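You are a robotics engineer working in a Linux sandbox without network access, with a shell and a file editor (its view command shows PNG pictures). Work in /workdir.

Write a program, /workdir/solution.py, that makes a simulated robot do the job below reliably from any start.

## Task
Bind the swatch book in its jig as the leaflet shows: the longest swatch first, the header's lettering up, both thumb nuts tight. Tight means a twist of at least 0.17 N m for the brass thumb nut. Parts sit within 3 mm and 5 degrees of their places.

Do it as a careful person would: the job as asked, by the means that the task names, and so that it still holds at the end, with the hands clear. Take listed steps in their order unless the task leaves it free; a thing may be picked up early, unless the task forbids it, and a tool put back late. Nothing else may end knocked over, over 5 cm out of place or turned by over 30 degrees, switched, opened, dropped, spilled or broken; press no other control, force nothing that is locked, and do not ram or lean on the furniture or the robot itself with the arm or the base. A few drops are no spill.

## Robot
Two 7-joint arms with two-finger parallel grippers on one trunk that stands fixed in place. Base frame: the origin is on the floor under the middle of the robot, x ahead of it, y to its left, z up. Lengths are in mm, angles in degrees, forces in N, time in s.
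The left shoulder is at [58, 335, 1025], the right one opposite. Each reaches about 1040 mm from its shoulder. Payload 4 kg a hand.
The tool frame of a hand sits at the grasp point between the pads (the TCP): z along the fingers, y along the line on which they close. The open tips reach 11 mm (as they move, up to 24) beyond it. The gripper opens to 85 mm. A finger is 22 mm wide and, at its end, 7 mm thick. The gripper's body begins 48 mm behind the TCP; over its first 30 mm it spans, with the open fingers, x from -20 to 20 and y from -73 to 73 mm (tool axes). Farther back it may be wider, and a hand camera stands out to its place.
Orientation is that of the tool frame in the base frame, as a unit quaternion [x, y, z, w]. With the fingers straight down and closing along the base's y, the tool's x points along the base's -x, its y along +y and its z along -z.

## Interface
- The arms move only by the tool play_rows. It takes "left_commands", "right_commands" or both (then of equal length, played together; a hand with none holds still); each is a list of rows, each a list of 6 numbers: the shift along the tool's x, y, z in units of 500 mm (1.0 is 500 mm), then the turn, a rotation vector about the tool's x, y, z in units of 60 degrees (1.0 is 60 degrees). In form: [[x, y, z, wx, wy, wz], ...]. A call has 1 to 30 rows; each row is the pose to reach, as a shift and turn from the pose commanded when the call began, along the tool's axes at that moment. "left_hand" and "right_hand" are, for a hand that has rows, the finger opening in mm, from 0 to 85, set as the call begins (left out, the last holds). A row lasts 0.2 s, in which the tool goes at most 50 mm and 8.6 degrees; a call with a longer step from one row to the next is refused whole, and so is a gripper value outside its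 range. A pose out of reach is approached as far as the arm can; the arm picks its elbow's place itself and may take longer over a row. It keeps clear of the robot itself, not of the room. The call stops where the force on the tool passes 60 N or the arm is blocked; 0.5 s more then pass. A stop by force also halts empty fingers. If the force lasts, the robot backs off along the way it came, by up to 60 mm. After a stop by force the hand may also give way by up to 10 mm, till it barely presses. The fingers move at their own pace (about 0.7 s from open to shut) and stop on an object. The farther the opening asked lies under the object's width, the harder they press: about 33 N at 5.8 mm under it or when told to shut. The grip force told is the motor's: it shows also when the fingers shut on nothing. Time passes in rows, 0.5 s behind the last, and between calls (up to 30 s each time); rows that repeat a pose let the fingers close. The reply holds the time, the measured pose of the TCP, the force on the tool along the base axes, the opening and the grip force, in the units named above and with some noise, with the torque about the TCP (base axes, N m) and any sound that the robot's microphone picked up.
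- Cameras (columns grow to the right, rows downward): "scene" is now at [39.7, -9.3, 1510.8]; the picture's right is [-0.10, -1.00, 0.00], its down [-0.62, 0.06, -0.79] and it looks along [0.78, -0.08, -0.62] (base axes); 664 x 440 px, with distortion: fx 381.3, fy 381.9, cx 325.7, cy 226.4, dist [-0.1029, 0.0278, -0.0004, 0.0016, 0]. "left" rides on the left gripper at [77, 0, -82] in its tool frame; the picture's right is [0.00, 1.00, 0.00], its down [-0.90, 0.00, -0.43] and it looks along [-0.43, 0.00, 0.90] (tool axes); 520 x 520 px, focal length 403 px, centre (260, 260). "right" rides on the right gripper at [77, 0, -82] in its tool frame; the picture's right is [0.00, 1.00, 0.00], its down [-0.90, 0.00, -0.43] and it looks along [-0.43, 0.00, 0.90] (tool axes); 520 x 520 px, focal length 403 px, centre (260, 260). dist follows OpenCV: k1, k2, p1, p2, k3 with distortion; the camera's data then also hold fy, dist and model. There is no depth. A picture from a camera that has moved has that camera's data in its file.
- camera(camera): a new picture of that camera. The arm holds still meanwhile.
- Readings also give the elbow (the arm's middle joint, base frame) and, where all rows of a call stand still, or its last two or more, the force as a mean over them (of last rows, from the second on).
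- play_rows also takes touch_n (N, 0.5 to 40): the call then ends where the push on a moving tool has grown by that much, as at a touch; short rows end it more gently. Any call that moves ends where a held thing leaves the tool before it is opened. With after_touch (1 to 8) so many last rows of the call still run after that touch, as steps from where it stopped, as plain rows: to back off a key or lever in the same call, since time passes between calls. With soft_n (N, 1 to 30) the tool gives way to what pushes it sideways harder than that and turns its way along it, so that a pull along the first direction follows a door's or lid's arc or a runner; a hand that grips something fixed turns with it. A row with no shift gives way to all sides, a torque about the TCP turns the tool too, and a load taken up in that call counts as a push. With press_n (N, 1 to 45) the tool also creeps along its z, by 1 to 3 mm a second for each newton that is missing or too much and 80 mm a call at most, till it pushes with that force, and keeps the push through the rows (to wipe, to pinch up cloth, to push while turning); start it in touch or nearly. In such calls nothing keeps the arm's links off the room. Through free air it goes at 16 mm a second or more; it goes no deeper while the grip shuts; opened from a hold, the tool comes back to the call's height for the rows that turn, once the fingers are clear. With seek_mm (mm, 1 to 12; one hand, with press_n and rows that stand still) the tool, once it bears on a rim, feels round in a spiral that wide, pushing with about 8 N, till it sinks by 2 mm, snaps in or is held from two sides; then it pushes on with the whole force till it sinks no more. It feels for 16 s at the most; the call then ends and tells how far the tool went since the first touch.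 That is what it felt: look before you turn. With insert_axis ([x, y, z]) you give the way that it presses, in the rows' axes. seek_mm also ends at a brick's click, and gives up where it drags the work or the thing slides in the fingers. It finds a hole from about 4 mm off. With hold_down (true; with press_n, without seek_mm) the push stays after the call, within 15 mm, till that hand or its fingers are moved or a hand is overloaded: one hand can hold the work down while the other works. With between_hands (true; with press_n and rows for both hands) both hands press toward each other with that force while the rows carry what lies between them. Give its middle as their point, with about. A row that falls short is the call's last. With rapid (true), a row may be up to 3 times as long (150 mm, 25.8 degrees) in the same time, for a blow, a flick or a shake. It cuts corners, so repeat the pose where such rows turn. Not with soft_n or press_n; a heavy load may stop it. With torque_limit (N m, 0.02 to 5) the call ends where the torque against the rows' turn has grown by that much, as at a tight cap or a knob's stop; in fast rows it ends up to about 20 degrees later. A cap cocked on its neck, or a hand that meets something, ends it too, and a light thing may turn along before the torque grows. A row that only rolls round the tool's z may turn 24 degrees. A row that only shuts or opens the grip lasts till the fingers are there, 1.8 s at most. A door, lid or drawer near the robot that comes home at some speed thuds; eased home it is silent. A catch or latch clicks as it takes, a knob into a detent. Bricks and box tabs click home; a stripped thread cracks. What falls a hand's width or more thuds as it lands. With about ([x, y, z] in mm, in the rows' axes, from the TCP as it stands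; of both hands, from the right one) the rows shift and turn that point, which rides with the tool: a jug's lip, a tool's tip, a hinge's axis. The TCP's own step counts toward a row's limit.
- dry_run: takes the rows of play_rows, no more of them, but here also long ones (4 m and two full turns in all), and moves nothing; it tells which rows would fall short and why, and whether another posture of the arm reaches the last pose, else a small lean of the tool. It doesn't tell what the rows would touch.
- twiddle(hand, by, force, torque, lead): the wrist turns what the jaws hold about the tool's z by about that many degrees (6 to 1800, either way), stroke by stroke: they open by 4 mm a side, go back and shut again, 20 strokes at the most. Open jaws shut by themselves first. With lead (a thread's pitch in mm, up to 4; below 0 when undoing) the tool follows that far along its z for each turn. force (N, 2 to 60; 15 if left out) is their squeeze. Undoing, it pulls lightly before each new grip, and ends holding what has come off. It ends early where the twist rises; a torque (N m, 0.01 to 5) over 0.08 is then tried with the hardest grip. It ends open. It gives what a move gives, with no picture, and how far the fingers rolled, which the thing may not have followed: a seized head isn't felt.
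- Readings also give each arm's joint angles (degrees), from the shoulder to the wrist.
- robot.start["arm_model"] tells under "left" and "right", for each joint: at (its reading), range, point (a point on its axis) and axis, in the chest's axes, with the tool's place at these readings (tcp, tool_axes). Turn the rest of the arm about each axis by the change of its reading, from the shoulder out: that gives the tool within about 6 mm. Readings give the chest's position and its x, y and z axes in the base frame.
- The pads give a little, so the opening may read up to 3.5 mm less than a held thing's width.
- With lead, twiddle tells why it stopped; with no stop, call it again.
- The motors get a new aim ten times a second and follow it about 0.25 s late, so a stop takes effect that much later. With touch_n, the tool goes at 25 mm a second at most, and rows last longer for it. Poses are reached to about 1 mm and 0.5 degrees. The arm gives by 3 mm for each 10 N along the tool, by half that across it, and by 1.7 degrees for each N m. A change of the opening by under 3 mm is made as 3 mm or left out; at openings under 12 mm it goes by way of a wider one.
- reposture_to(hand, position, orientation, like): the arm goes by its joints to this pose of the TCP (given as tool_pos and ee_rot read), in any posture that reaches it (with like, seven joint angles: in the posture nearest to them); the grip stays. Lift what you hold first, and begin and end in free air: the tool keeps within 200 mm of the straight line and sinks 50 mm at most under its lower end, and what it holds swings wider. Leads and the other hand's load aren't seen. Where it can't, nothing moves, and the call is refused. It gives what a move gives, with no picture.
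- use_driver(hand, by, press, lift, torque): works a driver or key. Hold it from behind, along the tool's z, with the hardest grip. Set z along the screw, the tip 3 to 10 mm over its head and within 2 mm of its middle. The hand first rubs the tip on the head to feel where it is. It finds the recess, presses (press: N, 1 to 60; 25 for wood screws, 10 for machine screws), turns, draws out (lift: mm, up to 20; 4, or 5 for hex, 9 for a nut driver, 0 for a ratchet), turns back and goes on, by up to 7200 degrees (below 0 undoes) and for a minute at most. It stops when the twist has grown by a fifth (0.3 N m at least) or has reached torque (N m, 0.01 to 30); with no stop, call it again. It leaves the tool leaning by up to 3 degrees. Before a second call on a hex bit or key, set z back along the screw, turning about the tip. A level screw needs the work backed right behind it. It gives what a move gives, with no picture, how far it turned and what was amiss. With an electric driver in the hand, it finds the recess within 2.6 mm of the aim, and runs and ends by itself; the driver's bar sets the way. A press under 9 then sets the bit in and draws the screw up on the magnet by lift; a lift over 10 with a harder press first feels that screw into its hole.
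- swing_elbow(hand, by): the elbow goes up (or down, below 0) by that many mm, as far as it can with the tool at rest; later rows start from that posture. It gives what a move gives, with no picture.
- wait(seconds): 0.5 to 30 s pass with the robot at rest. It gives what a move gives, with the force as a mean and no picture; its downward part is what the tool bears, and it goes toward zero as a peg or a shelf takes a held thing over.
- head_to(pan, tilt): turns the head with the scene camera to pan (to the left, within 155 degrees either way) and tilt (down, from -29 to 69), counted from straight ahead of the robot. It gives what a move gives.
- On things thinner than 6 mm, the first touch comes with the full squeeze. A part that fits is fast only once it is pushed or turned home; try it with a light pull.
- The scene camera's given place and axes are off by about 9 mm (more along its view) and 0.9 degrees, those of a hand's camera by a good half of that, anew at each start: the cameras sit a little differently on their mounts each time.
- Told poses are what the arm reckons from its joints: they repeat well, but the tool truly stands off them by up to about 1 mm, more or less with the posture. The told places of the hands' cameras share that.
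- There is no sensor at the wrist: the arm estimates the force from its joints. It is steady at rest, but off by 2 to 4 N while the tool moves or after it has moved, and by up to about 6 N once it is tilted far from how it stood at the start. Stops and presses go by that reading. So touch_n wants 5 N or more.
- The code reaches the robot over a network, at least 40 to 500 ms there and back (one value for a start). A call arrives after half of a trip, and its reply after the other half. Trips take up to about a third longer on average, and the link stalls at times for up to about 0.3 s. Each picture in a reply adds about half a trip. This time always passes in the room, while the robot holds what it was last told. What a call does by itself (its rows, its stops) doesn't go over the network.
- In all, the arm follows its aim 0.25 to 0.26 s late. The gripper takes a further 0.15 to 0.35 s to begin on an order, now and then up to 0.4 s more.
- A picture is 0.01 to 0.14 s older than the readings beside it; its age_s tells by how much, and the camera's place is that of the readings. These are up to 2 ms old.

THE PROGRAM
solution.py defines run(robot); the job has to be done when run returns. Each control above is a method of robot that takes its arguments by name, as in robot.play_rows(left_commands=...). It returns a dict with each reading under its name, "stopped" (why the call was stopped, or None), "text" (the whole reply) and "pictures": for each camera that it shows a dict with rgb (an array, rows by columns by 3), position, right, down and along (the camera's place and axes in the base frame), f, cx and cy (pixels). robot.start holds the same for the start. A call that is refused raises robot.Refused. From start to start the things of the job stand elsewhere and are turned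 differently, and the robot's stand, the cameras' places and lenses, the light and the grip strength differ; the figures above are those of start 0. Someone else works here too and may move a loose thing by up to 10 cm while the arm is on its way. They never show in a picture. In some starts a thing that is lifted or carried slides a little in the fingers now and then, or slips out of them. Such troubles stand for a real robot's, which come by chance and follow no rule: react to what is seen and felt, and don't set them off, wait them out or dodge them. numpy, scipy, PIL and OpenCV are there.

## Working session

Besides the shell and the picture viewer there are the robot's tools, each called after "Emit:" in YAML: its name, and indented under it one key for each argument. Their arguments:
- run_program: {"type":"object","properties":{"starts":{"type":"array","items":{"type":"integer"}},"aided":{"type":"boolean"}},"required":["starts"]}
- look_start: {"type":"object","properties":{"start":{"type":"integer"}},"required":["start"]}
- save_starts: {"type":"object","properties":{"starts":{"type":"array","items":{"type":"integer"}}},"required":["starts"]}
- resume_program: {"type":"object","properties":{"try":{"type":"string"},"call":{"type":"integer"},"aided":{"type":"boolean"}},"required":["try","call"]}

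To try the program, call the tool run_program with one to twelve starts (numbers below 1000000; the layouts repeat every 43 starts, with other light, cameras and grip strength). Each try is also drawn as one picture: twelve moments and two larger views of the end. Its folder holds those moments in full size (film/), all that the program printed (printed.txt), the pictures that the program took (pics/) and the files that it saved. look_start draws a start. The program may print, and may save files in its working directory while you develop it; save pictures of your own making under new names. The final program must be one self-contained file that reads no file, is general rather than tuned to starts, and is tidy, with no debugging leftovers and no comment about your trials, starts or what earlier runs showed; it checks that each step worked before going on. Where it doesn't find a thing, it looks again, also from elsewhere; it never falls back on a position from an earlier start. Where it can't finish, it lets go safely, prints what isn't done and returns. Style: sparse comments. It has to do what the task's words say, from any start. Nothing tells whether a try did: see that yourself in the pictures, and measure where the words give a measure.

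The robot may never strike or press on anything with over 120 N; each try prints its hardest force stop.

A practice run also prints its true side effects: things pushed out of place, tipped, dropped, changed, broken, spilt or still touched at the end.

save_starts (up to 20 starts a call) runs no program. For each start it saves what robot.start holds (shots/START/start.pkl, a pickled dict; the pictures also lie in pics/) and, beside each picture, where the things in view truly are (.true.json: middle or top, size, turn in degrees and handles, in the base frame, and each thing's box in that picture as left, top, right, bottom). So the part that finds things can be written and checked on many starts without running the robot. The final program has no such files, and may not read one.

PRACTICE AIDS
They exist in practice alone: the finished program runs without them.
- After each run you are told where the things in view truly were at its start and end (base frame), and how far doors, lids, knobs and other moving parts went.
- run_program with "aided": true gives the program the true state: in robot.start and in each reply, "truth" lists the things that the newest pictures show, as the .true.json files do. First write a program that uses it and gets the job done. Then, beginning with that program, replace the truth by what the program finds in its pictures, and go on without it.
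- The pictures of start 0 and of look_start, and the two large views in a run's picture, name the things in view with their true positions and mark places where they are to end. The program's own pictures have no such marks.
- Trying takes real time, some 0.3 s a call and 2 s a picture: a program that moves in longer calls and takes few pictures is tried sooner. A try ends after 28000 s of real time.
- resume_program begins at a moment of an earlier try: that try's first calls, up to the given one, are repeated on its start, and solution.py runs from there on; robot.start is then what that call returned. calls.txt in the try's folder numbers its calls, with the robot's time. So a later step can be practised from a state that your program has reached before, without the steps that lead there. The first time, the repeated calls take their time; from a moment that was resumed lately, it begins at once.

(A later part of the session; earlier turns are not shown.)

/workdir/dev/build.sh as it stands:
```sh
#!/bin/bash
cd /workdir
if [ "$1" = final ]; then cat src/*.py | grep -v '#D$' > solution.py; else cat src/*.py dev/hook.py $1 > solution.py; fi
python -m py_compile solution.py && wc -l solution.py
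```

```bash
cd /workdir && cat src/e_job.py src/f_plates.py
```

```text
# ---------------------------------------------------------------- the job

PLATE_OPENING, NUT_SIZE, NUT_OPENING = 68, 25, 38
SQUEEZE = 7.0
TWIST = 0.21


class Job:
    def __init__(self, robot):
        self.robot = robot
        self.left, self.right = self.arms = [Arm(robot, 'left'), Arm(robot, 'right')]
        self.calibrated = set()
        self.board = self.book = None
        self.views = []
        self.loose, self.risers, self.nuts = {}, None, []
        self.stack, self.capped, self.lifted = [], [], set()
        self.stale = True

    # ------------------------------------------------------------ looking

    def use(self, arm):
        """Parks the other arm."""
        other = self.left if arm is self.right else self.right
        if gap(other.state, other.park[:3, 3]) > 20:
            other.travel(other.park)
        return arm

    def look(self, target, far, arm=None, **how):
        for arm in [arm] if arm else sorted(self.arms, key=lambda a: gap(a.shoulder, target)):
            T = arm.viewpoint(target, far, **how)
            if T is not None:
                self.use(arm).travel(T, 85)
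                if arm not in self.calibrated and arm.calibrate():
                    self.calibrated.add(arm)
                return [arm.picture()] if arm in self.calibrated else []
        return []

    def sight_board(self):
        for arm in self.arms:
            arm.travel(arm.park)
        shifts = grid(span(300, 12), span(480, 12), [0])
        for head in (None, (0, 45), (25, 45), (-25, 45)):
            if head:
                self.robot.head_to(pan=head[0], tilt=head[1])
            v = View(self.robot.camera(camera='scene')['pictures']['scene'])
            T, score = max((find_patch([v], BOARD, level([700, 0, z], 90), shifts, span(20, 10), 16)
                            for z in range(650, 900, 50)), key=lambda found: found[1])
            if score > 0.6:
                return T
        raise Trouble('the jig is not to be seen')

    def sweep(self, board, places):
        """Pictures from above of these places on the jig, one arm after the other."""
        targets = sorted(apply(board, [[*p, 0] for p in places]), key=lambda t: -round(t[1] / 80))
        return [v for t in targets for v in self.look(t, 310, heading=0)]

    def survey(self, wide=False):
        board = self.sight_board() if self.board is None else self.board
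        if self.board is None:
            for arm in self.arms:
                arm.floor = board[2, 3] + 150
        places = [(along, across) for along in (285, 95, -95, -285) for across in (0, 150)]
        if wide:
            places += [(along, across) for along in (380, 190, 0, -190, -380) for across in (-110, 75, 280)]
            places += [(along, across) for along in (470, -470) for across in (-20, 150)]
        self.views = views = self.sweep(board, places)
        if self.board is None:
            board = find_board(views, board)
            self.book = None if board is None else find_back(views, board)
            if self.book is None:
                raise Trouble('the jig with the back in it was not made out')
            for arm in self.arms:
                arm.floor = board[2, 3] + 100
            self.inspect_book(deep=3)
            self.board = board = raised(board, self.book[2, 3] - BACK.thick - board[2, 3])
        P = apply(board, grid(span(330, 10), span(140, 10), [0]))
        for arm in self.arms:
            seen = [v.colour(P)[v.sees(P)] for v in views if v.arm is arm]
            if seen:
                arm.ground = np.median(np.vstack(seen), 0)
        self.loose = find_plates(views, board, [p for p in PLATES if p not in self.stack])
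        if self.risers is None:
            self.risers = [bar for p, T in self.loose.items() for bar in p.risers(T)]
        self.nuts = []
        for v in views:
            for place in self.brass_in(v):
                if all(gap(place, T[:3, 3]) > 18 for T in self.nuts):
                    self.nuts.append(frame(place))
        self.stale = False
        note('survey', vec(board), vec(self.book), {p.length: vec(T) for p, T in self.loose.items()}, [T[:3, 3] for T in self.nuts])  #D

    def find_posts(self, views, within=4, deep=0):
        """Updates the book's pose, which has a little play in the jig."""
        def edges(eye):
            return post_edges(eye, self.height)

        T = snap(views, edges, self.book, grid(span(within, within / 8), span(within, within / 8), span(deep, 1)))
        T = fit(each(views, edges), T, [2, 2, deep + 0.01, 0.01, 0.01, 1], (5, 3, 2, 1.5))
        quality = min(support(views, lambda eye: post_edges(eye, self.height, [c]), T) for c in HOLES)
        note('posts', vec(inv(self.book) @ T), T[2, 3], quality, v=views[-1], draw=[(T, edges)])  #D
        if quality > 0.45:
            self.book = T
        return quality > 0.45

    def inspect_book(self, deep=0):
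        targets = apply(self.book, [[0, -30, 30], [0, 40, 30]])
        views = self.look(targets[0], 170)
        if views:
            views += self.look(targets[1], 170, views[0].arm)
        if not (views and any(self.find_posts(views, within, deep) for within in (4, 16))):
            raise Trouble('the posts were not made out')

    def brass_in(self, v):
        """Places of loose nuts in this view."""
        hulls = [h for i in self.capped for z in (9, 16) for h in nut_hulls(self.book @ frame(HOLES[i] + (self.height + z) * UP))]
        hulls += [p.hull(T) for p, T in self.loose.items()]
        places = []
        for p in find_brass(v.without(hulls), v.arm.ground, self.board[2, 3] + 8):
            ray = (v.on_plane(v.project(p), self.board[2, 3] + z) for z in range(60, -4, -1))
            places.append(next((q for q in ray if q[2] < self.ground_under(q) + 10.5), p))
        return [p for p in places if np.all(abs(apply(inv(self.board), p)[:2]) < [520, 400])]

    def ground_under(self, p):
        boxes = [BOARD.box(self.board)] + self.layers()
        tops = [T[2, 3] + half[2] for T, half in boxes if np.all(abs(apply(inv(T), p))[:2] < half[:2] + 3)]
        return max(tops, default=self.board[2, 3] - BOARD.thick)

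    def find(self, present):
        """Looks over the bench, and again more widely, till present() holds."""
        if self.stale or not present():
            self.survey()
        if not present():
            self.survey(wide=True)
        if not present():
            raise Trouble('it is not to be seen')

    # ------------------------------------------------------------ room for the hand

    @property
    def height(self):
        return sum(p.thick for p in self.stack)

    def layers(self):
        tops = np.cumsum([0] + [p.thick for p in self.stack])
        return [p.box(raised(self.book, z)) for p, z in zip([BACK] + self.stack, tops)]

    def obstacles(self, skip=None):
        boxes = self.layers() + self.risers
        boxes += [(BACK.box(self.book)[0] @ frame([x, y, 0]), np.array([*half, 4])) for x, y, half in STOPS]
        boxes += [(self.book @ frame(c + POST_HEIGHT / 2 * UP), np.array([3, 3, POST_HEIGHT / 2]), 3) for c in HOLES]
        boxes += [(self.book @ frame(HOLES[i] + (self.height + 10) * UP), np.array([12.5, 12.5, 10]), 12.5) for i in self.capped]
        boxes += [p.box(T) for p, T in self.loose.items() if p is not skip]
        boxes += [(T @ frame(-UP), np.array([14, 14, 9]), 14) for T in self.nuts if T is not skip]
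        return boxes

    def room(self, tool, opening, size, boxes):
        """How near the hand comes to things as it shuts; below 0 if it meets the bench or the jig."""
        P = apply(tool, np.vstack([hand_points(opening), hand_points(size)]))
        P = P[P[:, 2] < self.board[2, 3] + 85]
        if not len(P):
            return 50.0
        if P[:, 2].min() < self.board[2, 3] - BOARD.thick - 0.8 or distance(P, *BOARD.box(raised(self.board, -0.8), 10)) < 0:
            return -1.0
        return min(distance(P, *box) for box in boxes)

    def free_spots(self, half):
        """Places on the bench before the jig that the pictures show to be bare so far round."""
        for wide in (False, True):
            if wide:
                self.survey(wide=True)
            spots = []
            for across, along in itertools.product((205, 235, 265), span(240, 40)):
                T = self.board @ frame([along, across + half[1], -BOARD.thick])
                P = apply(T, grid(span(half[0] + 20, 4), span(half[1] + 20, 4), [0]))
                bare, seen = np.ones(len(P), bool), np.zeros(len(P), bool)
                for v in self.views:
                    d, shown = v.colour(P) - v.arm.ground, v.sees(P)
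                    bare &= ~shown | (d[:, 0] - d[:, 2] < -0.3)
                    seen |= shown
                if seen.mean() > 0.95 and bare.mean() > 0.998:
                    spots.append(T)
            if spots:
                return spots
        raise Trouble('there is no bare place to set it down')

    def first_feasible(self, plans, poses):
        for plan in sorted(plans, key=lambda plan: plan[0])[:40:3]:
            if self.use(plan[1]).could_visit(poses(plan)):
                return plan[1:]
        return None

    # ------------------------------------------------------------ taking and leaving

    def take(self, arm, tool, opening, size):
        arm.move(raised(tool, 16), 20.0, opening=opening)
        arm.move(tool, 3.0, touch_n=9)
        if arm.tool[2, 3] - tool[2, 3] > 3:
            raise Trouble('the fingers met something')
        arm.set_fingers(size - SQUEEZE)
        if not size - 3.5 < arm.read('width') < size + 3:
            raise Trouble('the fingers did not get it')
        arm.held, arm.taken_at = size, tool
        arm.move(raised(arm.aim, 12), 4.0)
        arm.move(raised(arm.aim, max(arm.floor - 15 - arm.state[2], 10)), 20.0)

    def let_go(self, arm, opening, lift=60):
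        arm.held = None
        arm.set_fingers(opening)
        arm.move(raised(arm.aim, 12), 6.0)
        arm.play(arm.path([arm.state, arm.state + [0, 0, lift - 12, 0, 0, 0]], 28.0))

    def set_down(self, arm, tool, opening):
        arm.travel(raised(tool, 30))
        arm.move(tool, 3.0, touch_n=7)
        self.let_go(arm, opening)

    def recover(self):
        """Puts back whatever is in the fingers and lifts the hands clear."""
        self.stale = True
        for arm in self.arms:
            arm.rest()
            arm.resync()
            if arm.holds():
                arm.move(raised(arm.aim, max(arm.floor - arm.state[2], 1)), 6.0)
                arm.travel(raised(arm.taken_at, 120))
                arm.move(raised(arm.taken_at, 1), 4.0, touch_n=7)
            if arm.held or arm.state[2] < arm.floor - 5:
                self.let_go(arm, min(85, arm.read('width') + 12), max(arm.floor - arm.state[2], 20))

    # ------------------------------------------------------------ swatches and header

    def plate_plans(self, plate, goals, ways=(0,), limit=125):
        """Grips that reach the plate and a goal, as (cost, arm, grip in the plate's frame, the plate's pose, goal)."""
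        boxes = self.obstacles(plate)
        T = self.loose[plate]
        poses = [T, T @ level((0, 0, 0), 180)] if plate is HEADER else [T]
        plans = []
        for T, way, s, pitch in itertools.product(poses, ways, range(25, min(plate.length - 14, limit), 10), range(0, 61, 5)):
            for under in (5, 3, 1, -0.8):
                grip = pinch(np.array([plate.head - s, 0, 0]), way, pitch, plate.width, plate.thick + under)
                options = [(arm, G) for arm in self.arms if arm.reaches(T @ grip) for G in goals if arm.reaches(G @ grip)]
                room = self.room(T @ grip, PLATE_OPENING, plate.width, boxes) if options else 0
                if room > 1.5 and (under < 0 or self.room(raised(T @ grip, -2), PLATE_OPENING, plate.width, boxes) > 0):
                    cost = ((s - 33 - plate.length / 4) / 40) ** 2 + ((pitch - 30) / 20) ** 2 + 10 / room - under / 4
                    plans += [(cost + max(arm.stretch(T @ grip) - 700, 0) / 60 + max(arm.stretch(G @ grip) - 700, 0) / 40,
                               arm, grip, T, G) for arm, G in options]
                    break
        return plans

    def choose(self, plans):
        return self.first_feasible(plans, lambda plan: [pose @ plan[2] for pose in plan[3:]])

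    def seats(self, plate):
        G = raised(self.book, self.height + plate.thick)
        return [G, G @ level((0, 0, 0), 180)] if plate is HEADER else [G]

    def take_plate(self, plate, arm, grip, T):
        self.use(arm).travel(raised(T @ grip, 70), 85)
        v = arm.picture()
        now = refit_plate([v], plate, snap([v], plate.rough, T, grid(span(6, 1), span(6, 1), [0])))
        note('hover', plate.name, vec(inv(T) @ now), support([v], plate.edges, now), v=v, draw=[(now, plate.edges)])  #D
        if support([v], plate.rough, now) < 0.55 or gap(now[:3, 3], T[:3, 3]) > 8:
            raise Trouble('it is no longer where it was')
        if plate is HEADER and support([v], plate.marks, now) < 0.4:
            raise Trouble('its lettering is not up')
        self.take(arm, now @ grip, PLATE_OPENING, plate.width)
        del self.loose[plate]

    def plate_in_hand(self, arm, plate, hold):
        """The plate's pose in the tool frame, given the last known one, and the view that shows it."""
        def quality(T):
            return support([v], plate.edges, T)

        arm.rest()
        v = arm.picture()
        known = arm.tool @ hold
        tries = [fit_plate([v], plate, known, [3, 1, 2, 0.5, 2, 2], reach) for reach in (2, 12)]
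        if max(map(quality, tries)) < 0.86:
            pivot = frame(apply(arm.tool, [0, 0, 14]), known[:3, :3])
            for swing in span(24, 3):
                start = pivot @ nudge([0, 0, 0, 0, swing, 0]) @ inv(pivot) @ known
                start = snap([v], plate.edges, start, grid(span(12, 1), [0], span(8, 2)) @ start[:3, :3].T)
                tries.append(fit_plate([v], plate, start, [3, 1, 3, 1, 4, 2], 3))
        T = max(tries, key=lambda T: quality(T) - tilt(inv(known) @ T) / 200)
        note('hand', plate.name, vec(inv(known) @ T), quality(T), support([v], plate.marks, T), v=v, draw=[(T, plate.edges)])  #D
        if quality(T) < 0.5:
            raise Trouble('it is not made out in the fingers')
        return inv(arm.tool) @ T, v

    def thread_on(self, plate, arm, hold, turned):
        """Brings the holes over the posts and lowers the plate till the finger tips are just above the stack."""
        def tool_for(z, shift=(0, 0, 0)):
            return frame(shift) @ raised(self.book, z + plate.thick) @ turned @ inv(hold)

        for attempt in range(5):
            side = self.book[:3, 1] * np.sign(self.book[:3, 1] @ (arm.shoulder - self.book[:3, 3]))
            ahead = (self.book @ turned)[:3, 0]
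            lead = apply(inv(hold), [0, 0, 20])[0] - HOLES[1, 0]
            shift = side * (44 + 4 * attempt) - ahead * max(lead + 35, 10)
            if attempt == 0:
                arm.travel(tool_for(POST_HEIGHT + 16, shift))
            else:
                arm.move(tool_for(POST_HEIGHT + 16, shift), 20.0, 4.0)
            hold, v = self.plate_in_hand(arm, plate, hold)
            if not self.find_posts([v.without([plate.hull(arm.tool @ hold)], 4)], within=4 + 2 * attempt):
                continue
            arm.move(tool_for(POST_HEIGHT + 12), 15.0, 4.0)
            hold, _ = self.plate_in_hand(arm, plate, hold)
            arm.place_exactly(tool_for(POST_HEIGHT + 3))
            note('over', vec(inv(tool_for(POST_HEIGHT + 3)) @ arm.tool), arm.read('contact_force'))  #D
            arm.move(tool_for(POST_HEIGHT - 8), 1.5, free=False, touch_n=7)
            hold, _ = self.plate_in_hand(arm, plate, hold)
            holes = apply(inv(self.book) @ arm.tool @ hold, HOLES - plate.thick * UP)
            note('entered', holes, arm.read('contact_force'))  #D
            if holes[:, 2].max() < POST_HEIGHT - 3.5:
                tips = apply(inv(self.book) @ arm.tool, hand_points(plate.width))[:, 2].min()
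                end = raised(arm.aim, self.height + 1.5 - min(tips, holes[:, 2].min()))
                arm.move(end, 4.0, free=False, touch_n=10)
                note('lowered', vec(inv(end) @ arm.tool), arm.read('contact_force'))  #D
                return
            arm.move(raised(arm.aim, POST_HEIGHT + 16 - holes[:, 2].min()), 5.0)
        raise Trouble('the holes did not go over the posts')

    def is_seated(self, plate, views):
        G = raised(self.book, self.height + plate.thick)
        T = max((fit_plate(views, plate, G @ frame(s), [1, 1, 1.5, 0.3, 0.5, 0.5], 2)
                 for s in grid(span(2, 1), span(2, 1), [0])), key=lambda T: support(views, plate.edges, T))
        off = inv(G) @ T
        note('seated', plate.name, vec(off), support(views, plate.edges, T), support(views, plate.marks, T), v=views[0], draw=[(T, plate.edges)])  #D
        return (support(views, plate.edges, T) > 0.6 and gap(off[:3, 3], (0, 0)) < 5 and abs(off[2, 3]) < 3.5
                and tilt(T) < 2)

    def press_home(self, plate):
        """Pushes a plate that hangs on the posts down, with a finger on each side of them."""
        G = raised(self.book, self.height + plate.thick)
        tools = [G @ pinch(0 * UP, way, pitch, 30, -1) for way in (0, 180) for pitch in range(20, 51, 5)]
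        plans = [(k, arm, tool) for k, tool in enumerate(tools) for arm in self.arms if arm.reaches(tool)]
        for arm, tool in filter(None, [self.first_feasible(plans, lambda plan: plan[2:])]):
            arm.travel(raised(tool, 60), 30)
            arm.move(tool, 4.0, touch_n=10)
            arm.move(raised(tool, 60), 10.0)

    def shift_plate(self, plate):
        """Sets the plate down on the bench where a hand can take it well."""
        start = self.loose[plate]
        spots = [raised(T, plate.thick) @ frame([plate.length / 2 - plate.head, 0, 0])
                 for T in self.free_spots((plate.length / 2, plate.width / 2 + 15))]
        goals = [G for G in spots if gap(G[:3, 3], start[:3, 3]) > 30]
        for G in sorted(goals, key=lambda G: abs(G[1, 3] - self.book[1, 3] + 60) + 2 * (self.book[0, 3] - G[0, 3]))[:12]:
            plan = self.choose(self.plate_plans(plate, [G], (0, 180), plate.length))
            if plan:
                arm, grip, T, G = plan
                self.take_plate(plate, arm, grip, T)
                self.set_down(arm, raised(G, 2) @ grip, PLATE_OPENING)
                self.loose[plate] = G
                return
        raise Trouble('it is out of reach')

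    def lay(self, plate):
        if self.stale:
            self.survey()
        if plate not in self.lifted or not self.lies_on_posts(plate):
            self.carry_to_book(plate)
        self.loose.pop(plate, None)
        self.stack.append(plate)

    def lies_on_posts(self, plate):
        """For a plate that has left the fingers: whether it is in its place, if need be after a push."""
        if plate in self.loose and gap(self.loose[plate][:3, 3], self.book[:3, 3]) > 4:
            return False
        self.inspect_book()
        for push in (False, True):
            if push:
                self.press_home(plate)
            views = self.look(apply(self.book, [(plate.head + plate.tail) / 2, 0, self.height]), 240)
            if views and self.is_seated(plate, views) and contrast(views, self.seats(plate)[0], plate.sides[2]) > 0.05:
                return True
        return False

    def carry_to_book(self, plate):
        self.find(lambda: plate in self.loose)
        plan = self.choose(self.plate_plans(plate, self.seats(plate)))
        if not plan:
            self.shift_plate(plate)
            plan = self.choose(self.plate_plans(plate, self.seats(plate)))
        if not plan:
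            raise Trouble('it is out of reach')
        arm, grip, T, G = plan
        note('plan', plate.name, arm.side, vec(grip)[:3], angles(grip[:3, :3], 0))  #D
        self.take_plate(plate, arm, grip, T)
        self.lifted.add(plate)
        self.thread_on(plate, arm, inv(grip), level((0, 0, 0), 180 * (G[:3, 0] @ self.book[:3, 0] < 0)))
        self.let_go(arm, PLATE_OPENING, 70)
        arm.rest()
        if not self.is_seated(plate, [arm.picture()]):
            raise Trouble('it does not lie flat on the stack')
```

```bash
cd /workdir && cat src/g_nuts.py src/h_run.py
```

```text
    # ------------------------------------------------------------ thumb nuts

    def inspect_nut(self, known):
        """Looks at a nut from two sides and gives its pose, or None if there is none."""
        place = known[:3, 3]
        self.nuts = [n for n in self.nuts if n is not known]
        views = self.look(place, 185)
        if not views:
            return None
        arm = views[0].arm
        place = min([p for p in self.brass_in(views[0]) if gap(p, place) < 20] or [place], key=lambda p: gap(p, place))
        views += self.look(place, 185, arm, heading=arm.azimuth(place) - 50 * arm.sign, pitch=0)
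        T, score = find_nut(views, [arm.ground] * len(views), place)
        note('nut', T is not None and (T[:3, 3], tilt(T)), score, v=views[-1], draw=[(T, nut_edges)])  #D
        if score < 0.35 or any(gap(T[:3, 3], self.post_top(i)) < 10 for i in self.capped):
            return None
        self.nuts.append(frame(T[:3, 3]) if tilt(T) < 9 else T)
        return self.nuts[-1]

    def next_nut(self, near):
        """The pose of a loose nut; looks over the bench, and again more widely, if none is known."""
        for round_ in range(3):
            if round_ or self.stale:
                self.survey(wide=round_ == 2)
            for known in sorted(self.nuts, key=lambda n: gap(n[:3, 3], near)):
                T = self.inspect_nut(known)
                if T is not None:
                    return T
        raise Trouble('no nut is to be seen')

    def nut_grips(self, T):
        """Grips across the disc, as (cost, arm, tool pose, opening)."""
        boxes = self.obstacles(T)
        way = bearing(T[:3, 2])
        headings = range(-180, 180, 10) if tilt(T) < 9 or tilt(T) > 171 else (way, way + 180)
        grips = []
        for opening, depths, backs in ((NUT_OPENING, (8.5, 7, 5.5, 4), [0]), (31, (7, 4, 1.5, -1), (0, 3, 6))):
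            for heading, pitch in itertools.product(headings, range(-25, 61, 5)):
                arms = [arm for arm in self.arms if arm.reaches(pinch(T[:3, 3], heading, pitch, NUT_SIZE, 4))]
                for depth, back in itertools.product(depths, backs) if arms else ():
                    tool = pinch(T[:3, 3], heading, pitch, NUT_SIZE, depth, back)
                    room = self.room(raised(tool, -1.5), opening, NUT_SIZE, boxes) if depth - back / 2 >= -1 else 0
                    if room > 0.5:
                        cost = 6 / room + max(7 - depth, 0) + back / 2 + (max(-pitch, 0) / 10) ** 2 + 2 * (opening < NUT_OPENING)
                        grips += [(cost + (wrap(heading - arm.azimuth(T[:3, 3])) / 100) ** 2, arm, tool, opening) for arm in arms]
                        break
            if sum(cost < 3 for cost, *_ in grips) > 60:
                break
        return grips

    def nut_goal(self, arm, hold, place, leans):
        """The tool's pose that stands the held nut upright at this place, or as near it as leans allow, and what tilt is left."""
        axis = hold[:3, 2]
        wanted = np.degrees(np.arctan2(axis[0], -axis[2]))
        pitch = np.clip(wanted, *leans)
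        for turn in (0, -20, 20, -40, 40, -60, 60, -90, 90, -120, 120):
            R = attitude(arm.azimuth(place) + turn, pitch)
            tool = frame(place - R @ hold[:3, 3], R)
            if arm.reaches(tool):
                return tool, abs(wanted - pitch)
        return None, 180

    def take_nut(self, T, arm, tool, opening):
        """Takes the nut after a last look, and gives its pose in the tool frame."""
        self.use(arm).travel(raised(tool, 60), 60)
        v = arm.picture()
        now = snap([v], nut_edges, T, grid(span(5, 0.7), span(5, 0.7), [0]))
        now = fit([(v, nut_edges)], now, [2, 2, 0.7, 0.01, 0.01, 0.01], (5, 3, 2))
        note('nut hover', now[:3, 3] - T[:3, 3], nut_score([v], [arm.ground], now), v=v, draw=[(now, nut_edges)])  #D
        if nut_score([v], [arm.ground], now) < 0.25:
            raise Trouble('it is no longer where it was')
        self.take(arm, now @ inv(T) @ tool, opening, NUT_SIZE)
        self.nuts = [n for n in self.nuts if n is not T]
        return inv(tool) @ T

    def nut_in_hand(self, arm, hold, swings=(0, -10, 10, -20, 20, -30, 30)):
        """The nut's pose in the tool frame; it can only slide along the pads and swing between them."""
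        arm.rest()
        v = arm.picture()
        axis = unit(hold[:3, 2] * [1, 0, 1])
        hold = frame(hold[:3, 3] * [1, 0, 1], np.array([np.cross([0, 1, 0], axis), [0, 1, 0], axis]).T)
        tries = []
        for swing in swings:
            T = arm.tool @ hold @ nudge([0, 0, 0, 0, swing, 0])
            T = snap([v], nut_edges, T, grid(span(7, 0.7), [0], span(6, 1.5)) @ T[:3, :3].T)
            T = fit([(v, nut_edges)], T, [2, 0.2, 2, 0.2, 4 if len(swings) > 1 else 0.01, 0.01], (6, 4, 3, 2, 1.5))
            tries.append((support([v], nut_edges, T) - abs(swing) / 300, T))
            if tries[0][0] > 0.82:
                break
        quality, T = max(tries, key=lambda t: t[0])
        note('nut hand', vec(inv(arm.tool @ hold) @ T), quality, v=v, draw=[(T, nut_edges)])  #D
        if quality < 0.4:
            raise Trouble('the nut is not made out in the fingers')
        return inv(arm.tool) @ T, v

    def post_top(self, i):
        return apply(self.book, HOLES[i] + POST_HEIGHT * UP)

    def stand_up(self, T, grips):
        """Turns the nut toward upright and sets it down on a bare place of the bench."""
        spots = [apply(S, 13 * UP) for S in self.free_spots((25, 25))]
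        for spot in sorted(spots, key=lambda p: gap(p, T[:3, 3]) + abs(p[1]))[:12:3]:
            plans = []
            for cost, arm, tool, opening in grips:
                goal, left = self.nut_goal(arm, inv(tool) @ T, spot, (-25, 60))
                if left < 22 or tilt(T) > 135 and abs(left - 90) < 15:
                    plans.append((cost + min(left, abs(left - 90)) / 5, arm, opening, tool, goal))
            plan = self.first_feasible(plans, lambda plan: plan[3:])
            if plan:
                arm, opening, tool, goal = plan
                note('stand up', arm.side, arm.state_of(tool), arm.state_of(goal), opening)  #D
                hold = self.take_nut(T, arm, tool, opening)
                low = min(np.vstack([apply(goal, hand_points(NUT_SIZE))] + nut_hulls(goal @ hold))[:, 2])
                self.set_down(arm, raised(goal, self.ground_under(spot) + 1.0 - low), NUT_OPENING)
                self.nuts.append(frame(spot))
                return
        raise Trouble('the nut cannot be taken where it lies')

    def fetch_nut(self, i):
        """Takes a nut so that the camera will look down its bore; gives the arm and the nut's pose in the tool frame."""
        for _ in range(5):
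            T = self.next_nut(self.post_top(i))
            for k in range(2):
                if gap(T[:3, 3], self.post_top(k)) < 4 and T[2, 3] < self.post_top(k)[2] + 6:
                    self.capped.append(k)
                    raise Trouble('a nut has fallen onto a post')
            grips, plans = self.nut_grips(T), []
            for cost, arm, tool, opening in grips:
                goal, left = self.nut_goal(arm, inv(tool) @ T, self.post_top(i) + 4 * UP, (20, 50))
                if left < 1 and cost < 9:
                    plans.append((cost + ((angles(goal[:3, :3], 0)[1] - 35) / 8) ** 2, arm, opening, tool, goal))
            plan = self.first_feasible(plans, lambda plan: plan[3:])
            if plan:
                arm, opening, tool, goal = plan
                note('nut plan', arm.side, arm.state_of(tool), arm.state_of(goal), opening)  #D
                return arm, self.take_nut(T, arm, tool, opening)
            self.stand_up(T, grips)
        raise Trouble('no nut could be taken')

    def feel_onto_post(self, arm, tool):
        """From this pose, with the nut's bore about on the post's tip: True once the nut has slid on."""
        def lower(T):
            arm.move(T, 1.0, free=False)
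            arm.rest()
            return arm.tool[2, 3]

        # Set down off centre first, where it cannot enter, the nut tells at what height it bears on the tip.
        aside = frame(2.7 * tool[:3, 1]) @ tool
        arm.place_exactly(raised(aside, 3.5))
        bearing_z = lower(raised(aside, -3))
        while bearing_z - arm.state[2] < 1.5:
            if arm.state[2] < tool[2, 3] - 8:
                return False
            bearing_z = lower(raised(arm.aim, -2))
        tool = raised(tool, bearing_z - tool[2, 3])
        arm.move(frame(2.7 * tool[:3, 1]) @ raised(tool, 2.5), 2.0)
        arm.place_exactly(raised(tool, 2))
        note('nut over', arm.tool[:3, 3] - tool[:3, 3], arm.state[3:])  #D
        for radius in (0, 0.9, 1.4, 1.9, 2.4):
            if radius:
                arm.play([arm.state_of(frame(radius * toward(a)) @ raised(tool, -2.5)) for a in range(0, 361, 30)], free=False)
            sunk = bearing_z - lower(raised(tool, -2.5))
            note('feel', radius, sunk)  #D
            if sunk > 1.3:
                break
        sunk = bearing_z - lower(raised(tool, -5))
        note('nut down', sunk, arm.read('contact_force'))  #D
        return sunk > 2

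    def start_nut(self, i):
        """Sets a nut on this post."""
        def tool_for(z, shift=(0, 0, 0)):
            tool, left = self.nut_goal(arm, hold, self.post_top(i) + (z + 9) * UP, (5, 58))
            if left > 3:
                raise Trouble('the nut has turned in the fingers')
            return frame(shift) @ tool

        arm, hold = self.fetch_nut(i)
        for attempt in range(5):
            views = []
            for side in (-40, 40):
                back = -toward(angles(tool_for(0)[:3, :3], 0)[0] + side / (1 + attempt % 2)) * 38
                arm.move(tool_for(12, back), 15.0, 4.0) if attempt or views else arm.travel(tool_for(12, back))
                hold, v = self.nut_in_hand(arm, hold)
                views.append(v.without(nut_hulls(arm.tool @ hold), 4))
            tip = find_tip(views, self.post_top(i), 5 + 2 * attempt)
            if tip is None:
                continue
            note('post', tip - self.post_top(i), tip)  #D
            self.book = frame(tip - self.post_top(i)) @ self.book
            arm.move(tool_for(7), 15.0, 4.0)
            slid = inv(hold) @ self.nut_in_hand(arm, hold, [0])[0]
            if gap(slid[:3, 3], (0, 0)) > 0.6:
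                continue
            if self.feel_onto_post(arm, tool_for(0)):
                self.let_go(arm, NUT_OPENING, 30)
                self.capped.append(i)
                return
            arm.move(tool_for(12), 4.0)
        raise Trouble('the nut did not go onto the post')

    def nut_on_post(self, arm, i, z):
        """The middle of the nut on this post, from above."""
        arm.rest()
        v = arm.picture()
        T = frame(apply(self.book, HOLES[i] + z * UP))
        T = snap([v], nut_edges, T, grid(span(4, 0.5), span(4, 0.5), span(6, 1.5)))
        T = fit([(v, nut_edges)], T, [2, 2, 3, 0.01, 0.01, 0.01], (5, 3, 2, 1.5))
        note('nut on post', apply(inv(self.book), T[:3, 3]) - HOLES[i], support([v], nut_edges, T), v=v, draw=[(T, nut_edges)])  #D
        if nut_score([v], [arm.ground], T) < 0.25:
            self.capped.remove(i)
            raise Trouble('the nut is not on its post')
        return T[:3, 3]

    def stroke_plan(self, centre):
        """The arm, pitch and headings for the longest strokes round the post."""
        plans = []
        for arm, pitch, half in itertools.product(self.arms, (15, 20, 25, 30, 35, 40), (30, 40, 50, 60, 70)):
            mid = arm.azimuth(centre)
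            if all(arm.reaches(pinch(centre, mid + s * half, pitch, NUT_SIZE, 7), 35) for s in (-1, 1)):
                plans.append((pitch - half + gap(arm.shoulder, centre) / 20, arm, pitch, mid + half, mid - half))
        if not plans:
            raise Trouble('the post is out of reach')
        return min(plans, key=lambda plan: plan[0])[1:]

    def is_tight(self, arm, centre):
        """Has the wrist try the twist, with the hand as upright as it reaches."""
        tool = next(T for T in (frame(centre - R @ [0, 0, tip_reach(NUT_SIZE) - 4.5], R)
                                for R in (attitude(arm.azimuth(centre), pitch) for pitch in range(0, 41, 2)))
                    if arm.reaches(T, 5))
        arm.move(tool)
        arm.last = self.robot.twiddle(hand=arm.side, by=15, lead=1.0, torque=TWIST)
        arm.resync()
        note('twiddle', arm.state, [l for l in arm.last['text'].split('\n') if not l.startswith(('left', 'right', 'chest', 'head'))])  #D
        return 'rose to the torque' in arm.last['text']

    def tighten(self, i):
        if i not in self.capped:
            self.start_nut(i)
        seated = self.height + 9
        arm, pitch, first, last = self.stroke_plan(self.post_top(i))
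        note('strokes', arm.side, pitch, first, last)  #D

        def grip(heading, lift=0.0):
            return arm.state_of(pinch(centre + lift * UP, heading, pitch, NUT_SIZE, 7))

        def arc(a, b, turn):
            return [grip(h) for h in np.linspace(a, b, int(abs(b - a) / turn) + 2)[1:]]

        centre, home = apply(self.book, HOLES[i] + (seated + 6) * UP), None
        self.use(arm).travel(pinch(centre + 30 * UP, (first + last) / 2, pitch, NUT_SIZE, 7), 60)
        for _ in range(8):
            seen = self.nut_on_post(arm, i, centre[2] - self.book[2, 3])
            if home is None:
                home = centre = seen
            # The strokes drag the book about in its jig; aiming off by as much brings it back.
            centre = np.r_[home[:2] + np.clip(centre - seen, -1.5, 1.5)[:2], max(seen[2] + 0.6, self.book[2, 3] + seated)]
            left = centre[2] - self.book[2, 3] - seated
            arm.play(arm.line(arm.state, grip(first, 30)), NUT_OPENING)
            arm.play(arm.line(arm.state, grip(first), 6.0))
            for _ in range(int(np.clip(round(left * 360 / (first - last)) + 2, 3, 10))):
                arm.play(arc(arm.state[3], first, 16.0), rapid=True)
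                arm.set_fingers(NUT_SIZE - 6.5)
                if abs(arm.read('width') - NUT_SIZE) > 3:
                    raise Trouble('the fingers missed the nut')
                centre[2] = max(centre[2] - (first - last) / 360, self.book[2, 3] + seated)
                arm.play(arc(first, last, 8.0), free=False)
                arm.set_fingers(NUT_OPENING)
            arm.play(arc(last, (first + last) / 2, 8.0))
            tight = centre[2] - self.book[2, 3] < seated + 0.5 and self.is_tight(arm, centre)
            arm.play(arm.line(arm.state, grip((first + last) / 2), 5.0), NUT_OPENING)
            arm.play(arm.line(arm.state, grip((first + last) / 2, 30), 10.0), 60)
            if tight and self.nut_on_post(arm, i, seated)[2] - self.book[2, 3] < seated + 3:
                return
        raise Trouble('the nut did not come tight')

    # ------------------------------------------------------------ all steps

    def manage(self, step, tries=9):
        """Gives None once the step is done, else the last trouble."""
        for _ in range(tries):
            try:
                return step()
            except (Trouble, self.robot.Refused) as error:
                trouble = error
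                note('TROUBLE', error)  #D
            self.calm()
        return trouble

    def calm(self):
        for _ in range(3):
            try:
                return self.recover()
            except (Trouble, self.robot.Refused):
                continue


def run(robot):
    job = Job(robot)
    steps = [(f'lay the {plate.name}', functools.partial(job.lay, plate)) for plate in PLATES]
    steps += [(f'tighten the {which} nut', functools.partial(job.tighten, i)) for i, which in enumerate(('outer', 'inner'))]
    for k, (_, step) in enumerate(steps):
        trouble = job.manage(step)
        if trouble:
            print('Not done:', ', '.join(name for name, _ in steps[k:]), f'({trouble}).')
            break
    else:
        print('The swatch book is bound and both nuts are tight.')
    job.manage(lambda: [arm.travel(arm.park) for arm in job.arms] and None, 2)
```

```bash
cd /workdir && dev/build.sh && cat dev/nl.sh && df -h . | tail -1
```

```text
1521 solution.py
#!/bin/bash
for r in "$@"; do echo "== $r"; grep -v "dry:\|swing\|swung\| hand: [0-9h]\|plan: [0-9h]\|lowered\|[0-9] over:\|[0-9] hover: \|entered\|posts:\|seated\|strokes: [lr]\|back:" /workdir/runs/$r/out.txt | sed 's/np.float64//g; s/survey: .*{/survey {/; s/  */ /g' | cut -c1-${W:-130}; done
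/dev/vda        252G  3.9G   78G   5% /
```

Emit:
run_program:
  starts: [3,8,18,45]
  aided: true

```text
start 3: the program ran to its end; ended at 1185 s after 665 calls; force stops 0; side effects: none; picture: runs/016_start3/film.png
truly, at the start (base frame, mm): blue linen swatch middle [650.0, 295.0, 763.0], turned 180.0 degrees; cream linen swatch middle [650.0, -165.0, 763.0], turned 180.0 degrees; red linen swatch middle [650.0, 205.0, 763.0], turned 180.0 degrees; yellow linen swatch middle [650.0, -255.0, 763.0], turned 180.0 degrees; walnut header middle [570.0, 70.0, 764.0], turned -90.0 degrees; brass thumb nut middle [489.0, -27.0, 749.0], turned 168.0 degrees; brass thumb nut middle [617.0, -56.0, 759.0], turned 91.0 degrees; binding jig middle [650.0, 20.0, 750.0], turned -90.0 degrees; swatch book back middle [680.0, 20.0, 778.0], turned -90.0 degrees
truly, at the end (base frame, mm): blue linen swatch middle [680.0, 31.0, 763.0], turned -90.0 degrees; cream linen swatch middle [680.0, 48.0, 769.0], turned -90.0 degrees; red linen swatch middle [680.0, 65.0, 775.0], turned -90.0 degrees; yellow linen swatch middle [680.0, 83.0, 781.0], turned -91.0 degrees; walnut header middle [680.0, 98.0, 788.0], turned -91.0 degrees; brass thumb nut middle [680.0, 69.0, 800.0], turned -77.0 degrees; brass thumb nut middle [681.0, 126.0, 800.0], turned 83.0 degrees; seat foam middle [830.0, 700.0, 772.0]; bare seat pad middle [830.0, 700.0, 747.0], turned -94.0 degrees
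The swatch book is bound and both nuts are tight.

start 8: the program ran to its end; ended at 651 s after 424 calls; force stops 0; side effects: none; picture: runs/016_start8/film.png
truly, at the start (base frame, mm): blue linen swatch middle [750.0, 295.0, 763.0], turned 180.0 degrees; cream linen swatch middle [750.0, -165.0, 763.0], turned 180.0 degrees; red linen swatch middle [750.0, 205.0, 763.0], turned 180.0 degrees; yellow linen swatch middle [750.0, -255.0, 763.0], turned 180.0 degrees; walnut header middle [670.0, 70.0, 764.0], turned -90.0 degrees; brass thumb nut middle [782.0, -314.0, 759.0], turned 3.0 degrees; brass thumb nut middle [659.0, -38.0, 759.0], turned 38.0 degrees
truly, at the end (base frame, mm): blue linen swatch middle [503.0, -61.0, 743.0], turned -90.0 degrees; cream linen swatch middle [750.0, -165.0, 763.0], turned 180.0 degrees; red linen swatch middle [750.0, 205.0, 763.0], turned 180.0 degrees; yellow linen swatch middle [750.0, -255.0, 763.0], turned 180.0 degrees; walnut header middle [670.0, 70.0, 764.0], turned -90.0 degrees; brass thumb nut middle [782.0, -314.0, 759.0], turned 3.0 degrees; brass thumb nut middle [659.0, -38.0, 759.0], turned 38.0 degrees
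Not done: lay the 225 mm swatch, lay the 190 mm swatch, lay the 155 mm swatch, lay the 120 mm swatch, lay the header, tighten the outer nut, tighten the inner nut (it is out of reach).

start 18: the program ran to its end; ended at 1022 s after 546 calls; force stops 0; side effects: none; picture: runs/016_start18/film.png
truly, at the start (base frame, mm): blue linen swatch middle [650.0, 245.0, 763.0], turned 180.0 degrees; cream linen swatch middle [650.0, -215.0, 763.0], turned 180.0 degrees; red linen swatch middle [650.0, 155.0, 763.0], turned 180.0 degrees; yellow linen swatch middle [650.0, -305.0, 763.0], turned 180.0 degrees; walnut header middle [570.0, 20.0, 764.0], turned -90.0 degrees; brass thumb nut middle [485.0, -186.0, 752.0], turned 94.0 degrees; brass thumb nut middle [600.0, -385.0, 752.0], turned 179.0 degrees; binding jig middle [650.0, -30.0, 750.0], turned -90.0 degrees; swatch book back middle [680.0, -30.0, 778.0], turned -90.0 degrees
truly, at the end (base frame, mm): blue linen swatch middle [680.0, -21.0, 763.0], turned -90.0 degrees; cream linen swatch middle [681.0, -3.0, 769.0], turned -90.0 degrees; red linen swatch middle [680.0, 15.0, 775.0], turned -90.0 degrees; yellow linen swatch middle [680.0, 32.0, 781.0], turned -90.0 degrees; walnut header middle [680.0, 48.0, 788.0], turned -91.0 degrees; brass thumb nut middle [681.0, 75.0, 800.0], turned -34.0 degrees; brass thumb nut middle [681.0, 18.0, 800.0], turned 68.0 degrees; seat foam middle [830.0, 650.0, 772.0]; bare seat pad middle [830.0, 650.0, 747.0], turned -94.0 degrees
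The swatch book is bound and both nuts are tight.

start 45: the program ran to its end; ended at 1218 s after 635 calls; force stops 0; side effects: none; picture: runs/016_start45/film.png
truly, at the start (base frame, mm): blue linen swatch middle [650.0, 145.0, 763.0], turned -180.0 degrees; cream linen swatch middle [650.0, -315.0, 763.0], turned -180.0 degrees; red linen swatch middle [650.0, 55.0, 763.0], turned -180.0 degrees; yellow linen swatch middle [650.0, -405.0, 763.0], turned -180.0 degrees; walnut header middle [570.0, -80.0, 764.0], turned -90.0 degrees; brass thumb nut middle [550.0, -153.0, 759.0], turned 86.0 degrees; brass thumb nut middle [536.0, 20.0, 759.0], turned -35.0 degrees; binding jig middle [650.0, -130.0, 750.0], turned -90.0 degrees; swatch book back middle [680.0, -130.0, 778.0], turned -90.0 degrees
truly, at the end (base frame, mm): blue linen swatch middle [679.0, -122.0, 763.0], turned -91.0 degrees; cream linen swatch middle [680.0, -104.0, 769.0], turned -90.0 degrees; red linen swatch middle [680.0, -86.0, 775.0], turned -91.0 degrees; yellow linen swatch middle [680.0, -69.0, 781.0], turned -91.0 degrees; walnut header middle [680.0, -54.0, 788.0], turned -91.0 degrees; brass thumb nut middle [680.0, -83.0, 800.0], turned 102.0 degrees; brass thumb nut middle [681.0, -26.0, 800.0], turned -29.0 degrees; seat foam middle [830.0, 550.0, 772.0]; bare seat pad middle [830.0, 550.0, 747.0], turned -94.0 degrees
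The swatch book is bound and both nuts are tight.
```

```bash
cd /workdir && cut -c1-260 runs/016_start8/out.txt | head -70
```

```text
35 t50 back: 0.90 0.89
41 t60 posts: [-0.55  0.05  2.58  0.    0.   -0.14] 760.53 0.80 [v1]
41 t60 survey: [748.97  19.98 752.53   0.     0.    89.93] [779.92  96.39 760.53   0.     0.    89.92] {91: ([669.2 ,  69.17, 767.38,  -0.  ,  -0.  ,  90.05]), 155: ([781.62, 204.62, 765.83,  -0.  ,   0.  ,  -0.1 ]), 225: ([816.67, 294.74, 766.07,   0.  ,   0.
42 t60 dry: every row is in reach
44 t68 hover: 225 mm swatch [ 0.29  0.37 -0.46  0.   -0.    0.02] 1.00 [v2]
50 t77 swing: left 31.62 33.20 [58.4, 53.3, 41.9, 79.7, -3.5, 51.7, -81.6]
51 t79 swung: [282.8, 104.0, 1301.0] [46.4, 48.7, 17.9, 79.0, 20.8, 53.8, -99.4] [ 0.65 -0.31  0.19  0.15  0.11 -0.04] head pan, tilt: [-7.8, 35.3]
56 t88 TROUBLE: it is out of reach
80 t118 survey: [748.97  19.98 752.53   0.     0.    89.93] [779.92  96.39 760.53   0.     0.    89.92] {91: ([671.72,  69.8 , 769.34,   0.  ,   0.  , -89.86]), 155: ([781.86, 204.88, 766.12,  -0.  ,   0.  ,  -0.01]), 225: ([500.39,  46.97, 744.84,  -0.  ,   0
80 t118 TROUBLE: it is out of reach
101 t150 survey: [748.97  19.98 752.53   0.     0.    89.93] [779.92  96.39 760.53   0.     0.    89.92] {91: ([671.2 ,  69.31, 769.37,   0.  ,  -0.  ,  90.08]), 155: ([781.28, 204.61, 765.64,  -0.  ,   0.  ,  -0.01]), 225: ([500.3 ,  47.02, 745.15,  -0.  ,   
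102 t150 dry: every row is in reach
104 t158 swing: right 42.91 71.67 [-9.1, 54.7, -54.0, 98.3, 28.7, 30.5, 42.2]
105 t161 swung: [334.9, -275.0, 1338.0] [12.4, 42.1, -15.0, 99.3, -34.7, 32.2, 95.8] [ 0.11 -0.44 -0.37  0.    0.13  0.09] head pan, tilt: [-7.8, 35.3]
106 t161 hover: 225 mm swatch [ 0.99 -0.69  0.53  0.   -0.   -0.04] 0.98 [v3]
116 t177 TROUBLE: it is out of reach
141 t212 survey: [748.97  19.98 752.53   0.     0.    89.93] [779.92  96.39 760.53   0.     0.    89.92] {91: ([670.47,  70.28, 766.55,  -0.  ,  -0.  , -92.37]), 155: ([781.8 , 205.17, 765.43,  -0.  ,   0.  ,  -0.09]), 190: ([ 797.98, -164.58,  764.73,    0.  
143 t221 dry: every row is in reach
145 t227 swing: left 34.92 44.29 [9.2, 53.9, -42.9, 87.4, 16.7, 30.5, 44.0]
146 t230 swung: [340.1, 210.0, 1315.2] [24.3, 46.6, -14.4, 88.1, -27.7, 32.4, 78.8] [ 0.08 -0.15 -0.13 -0.   -0.   -0.04] head pan, tilt: [-7.8, 35.3]
147 t230 hover: 225 mm swatch [ 0.27 -1.83 -0.31  0.   -0.   -0.29] 1.00 [v4]
153 t239 stop: left ['stopped in row 10 (left hand): the held thing left the tool; the commanded pose is now the measured one']
153 t239 TROUBLE: it slipped out of the fingers
164 t254 swing: left 27.34 19.54 [-6.3, 33.7, 46.8, 71.2, -23.9, 84.7, 20.1]
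165 t256 swung: [261.0, 401.1, 1387.0] [-17.9, 30.1, 24.2, 70.7, -12.0, 81.6, 10.7] [ 0.58  0.39 -0.45 -0.03  0.11 -0.06] head pan, tilt: [-7.8, 35.3]
174 t268 survey: [748.97  19.98 752.53   0.     0.    89.93] [779.92  96.39 760.53   0.     0.    89.92] {91: ([671.74,  69.6 , 769.8 ,  -0.  ,  -0.  ,  90.36]), 155: ([781.64, 204.77, 765.83,  -0.  ,   0.  ,   0.04]), 225: ([500.86, 118.93, 746.34,  -0.  ,  -
176 t275 dry: every row is in reach
178 t280 swing: left 32.46 31.84 [61.7, 58.1, 40.6, 71.0, -8.7, 76.5, -118.4]
179 t282 swung: [278.2, 68.0, 1270.9] [51.2, 53.9, 17.5, 70.6, 9.3, 76.4, -131.8] [ 0.34 -0.06 -0.18  0.11 -0.04 -0.06] head pan, tilt: [-7.8, 35.3]
180 t282 hover: 225 mm swatch [-0.75 -1.01 -0.4   0.   -0.   -0.01] 0.99 [v5]
190 t298 TROUBLE: it is out of reach
213 t328 survey: [748.97  19.98 752.53   0.     0.    89.93] [779.92  96.39 760.53   0.     0.    89.92] {91: ([671.24,  69.64, 768.59,   0.  ,   0.  ,  89.93]), 155: ([781.58, 204.89, 765.61,  -0.  ,   0.  ,  -0.09]), 190: ([ 797.8 , -164.37,  764.83,    0.  
214 t328 dry: every row is in reach
216 t337 hover: 225 mm swatch [ 0.6  -0.84  0.3  -0.    0.    0.87] 1.00 [v6]
221 t344 stop: right ['stopped in row 3 (right hand): the held thing left the tool; the commanded pose is now the measured one']
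221 t344 TROUBLE: it slipped out of the fingers
246 t379 survey: [748.97  19.98 752.53   0.     0.    89.93] [779.92  96.39 760.53   0.     0.    89.92] {91: ([671.71,  69.76, 770.67,   0.  ,   0.  , -89.89]), 155: ([782.1 , 204.6 , 765.58,  -0.  ,   0.  ,  -0.14]), 190: ([ 798.04, -165.23,  764.66,    0.  
265 t408 survey: [748.97  19.98 752.53   0.     0.    89.93] [779.92  96.39 760.53   0.     0.    89.92] {91: ([672.2 ,  69.89, 769.68,   0.  ,   0.  , -89.95]), 155: ([782.11, 204.91, 766.54,  -0.  ,   0.  ,  -0.01]), 190: ([ 798.18, -164.37,  765.18,    0.  
323 t477 survey: [748.97  19.98 752.53   0.     0.    89.93] [779.92  96.39 760.53   0.     0.    89.92] {91: ([669.83,  70.22, 766.22,   0.  ,  -0.  ,  89.93]), 155: ([781.36, 204.95, 765.47,   0.  ,   0.  ,   0.03]), 120: ([ 763.28, -254.19,  764.34,   -0.  
324 t477 dry: every row is in reach
326 t497 hover: 225 mm swatch [ 0.9   0.52 -0.15 -0.   -0.    0.22] 0.99 [v7]
336 t513 TROUBLE: it is out of reach
361 t548 survey: [748.97  19.98 752.53   0.     0.    89.93] [779.92  96.39 760.53   0.     0.    89.92] {91: ([672.08,  69.66, 769.83,  -0.  ,  -0.  , -89.82]), 155: ([782.28, 204.66, 766.05,  -0.  ,   0.  ,  -0.01]), 190: ([ 798.44, -165.2 ,  764.79,    0.  
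363 t555 dry: every row is in reach
365 t561 swing: left 27.29 26.06 [18.6, 53.0, -32.9, 81.8, 2.1, 32.0, 54.0]
366 t563 swung: [335.0, 176.2, 1304.1] [30.2, 48.6, -10.6, 82.5, -29.4, 35.2, 77.3] [ 0.55  0.06 -0.77 -0.1   0.09  0.01] head pan, tilt: [-7.8, 35.3]
367 t563 hover: 225 mm swatch [ 0.75 -2.72  1.21 -0.   -0.    0.46] 1.00 [v8]
377 t579 TROUBLE: it is out of reach
391 t597 swing: left 29.12 22.23 [-5.2, 34.4, 49.3, 71.5, -25.5, 84.9, 21.4]
392 t599 swung: [265.0, 398.0, 1386.0] [-16.7, 30.5, 26.6, 70.7, -13.3, 81.8, 12.1] [ 0.43 -0.44 -0.25  0.01 -0.06  0.1 ] head pan, tilt: [-7.8, 35.3]
401 t610 survey: [748.97  19.98 752.53   0.     0.    89.93] [779.92  96.39 760.53   0.     0.    89.92] {91: ([671.47,  69.46, 769.11,   0.  ,  -0.  ,  89.97]), 155: ([781.86, 204.71, 765.78,  -0.  ,  -0.  ,  -0.03]), 225: ([500.74, 126.47, 746.48,  -0.  ,   
403 t618 dry: every row is in reach
406 t623 hover: 225 mm swatch [ 0.89 -1.16 -0.27  0.   -0.   -0.02] 0.98 [v9]
416 t639 TROUBLE: it is out of reach
```

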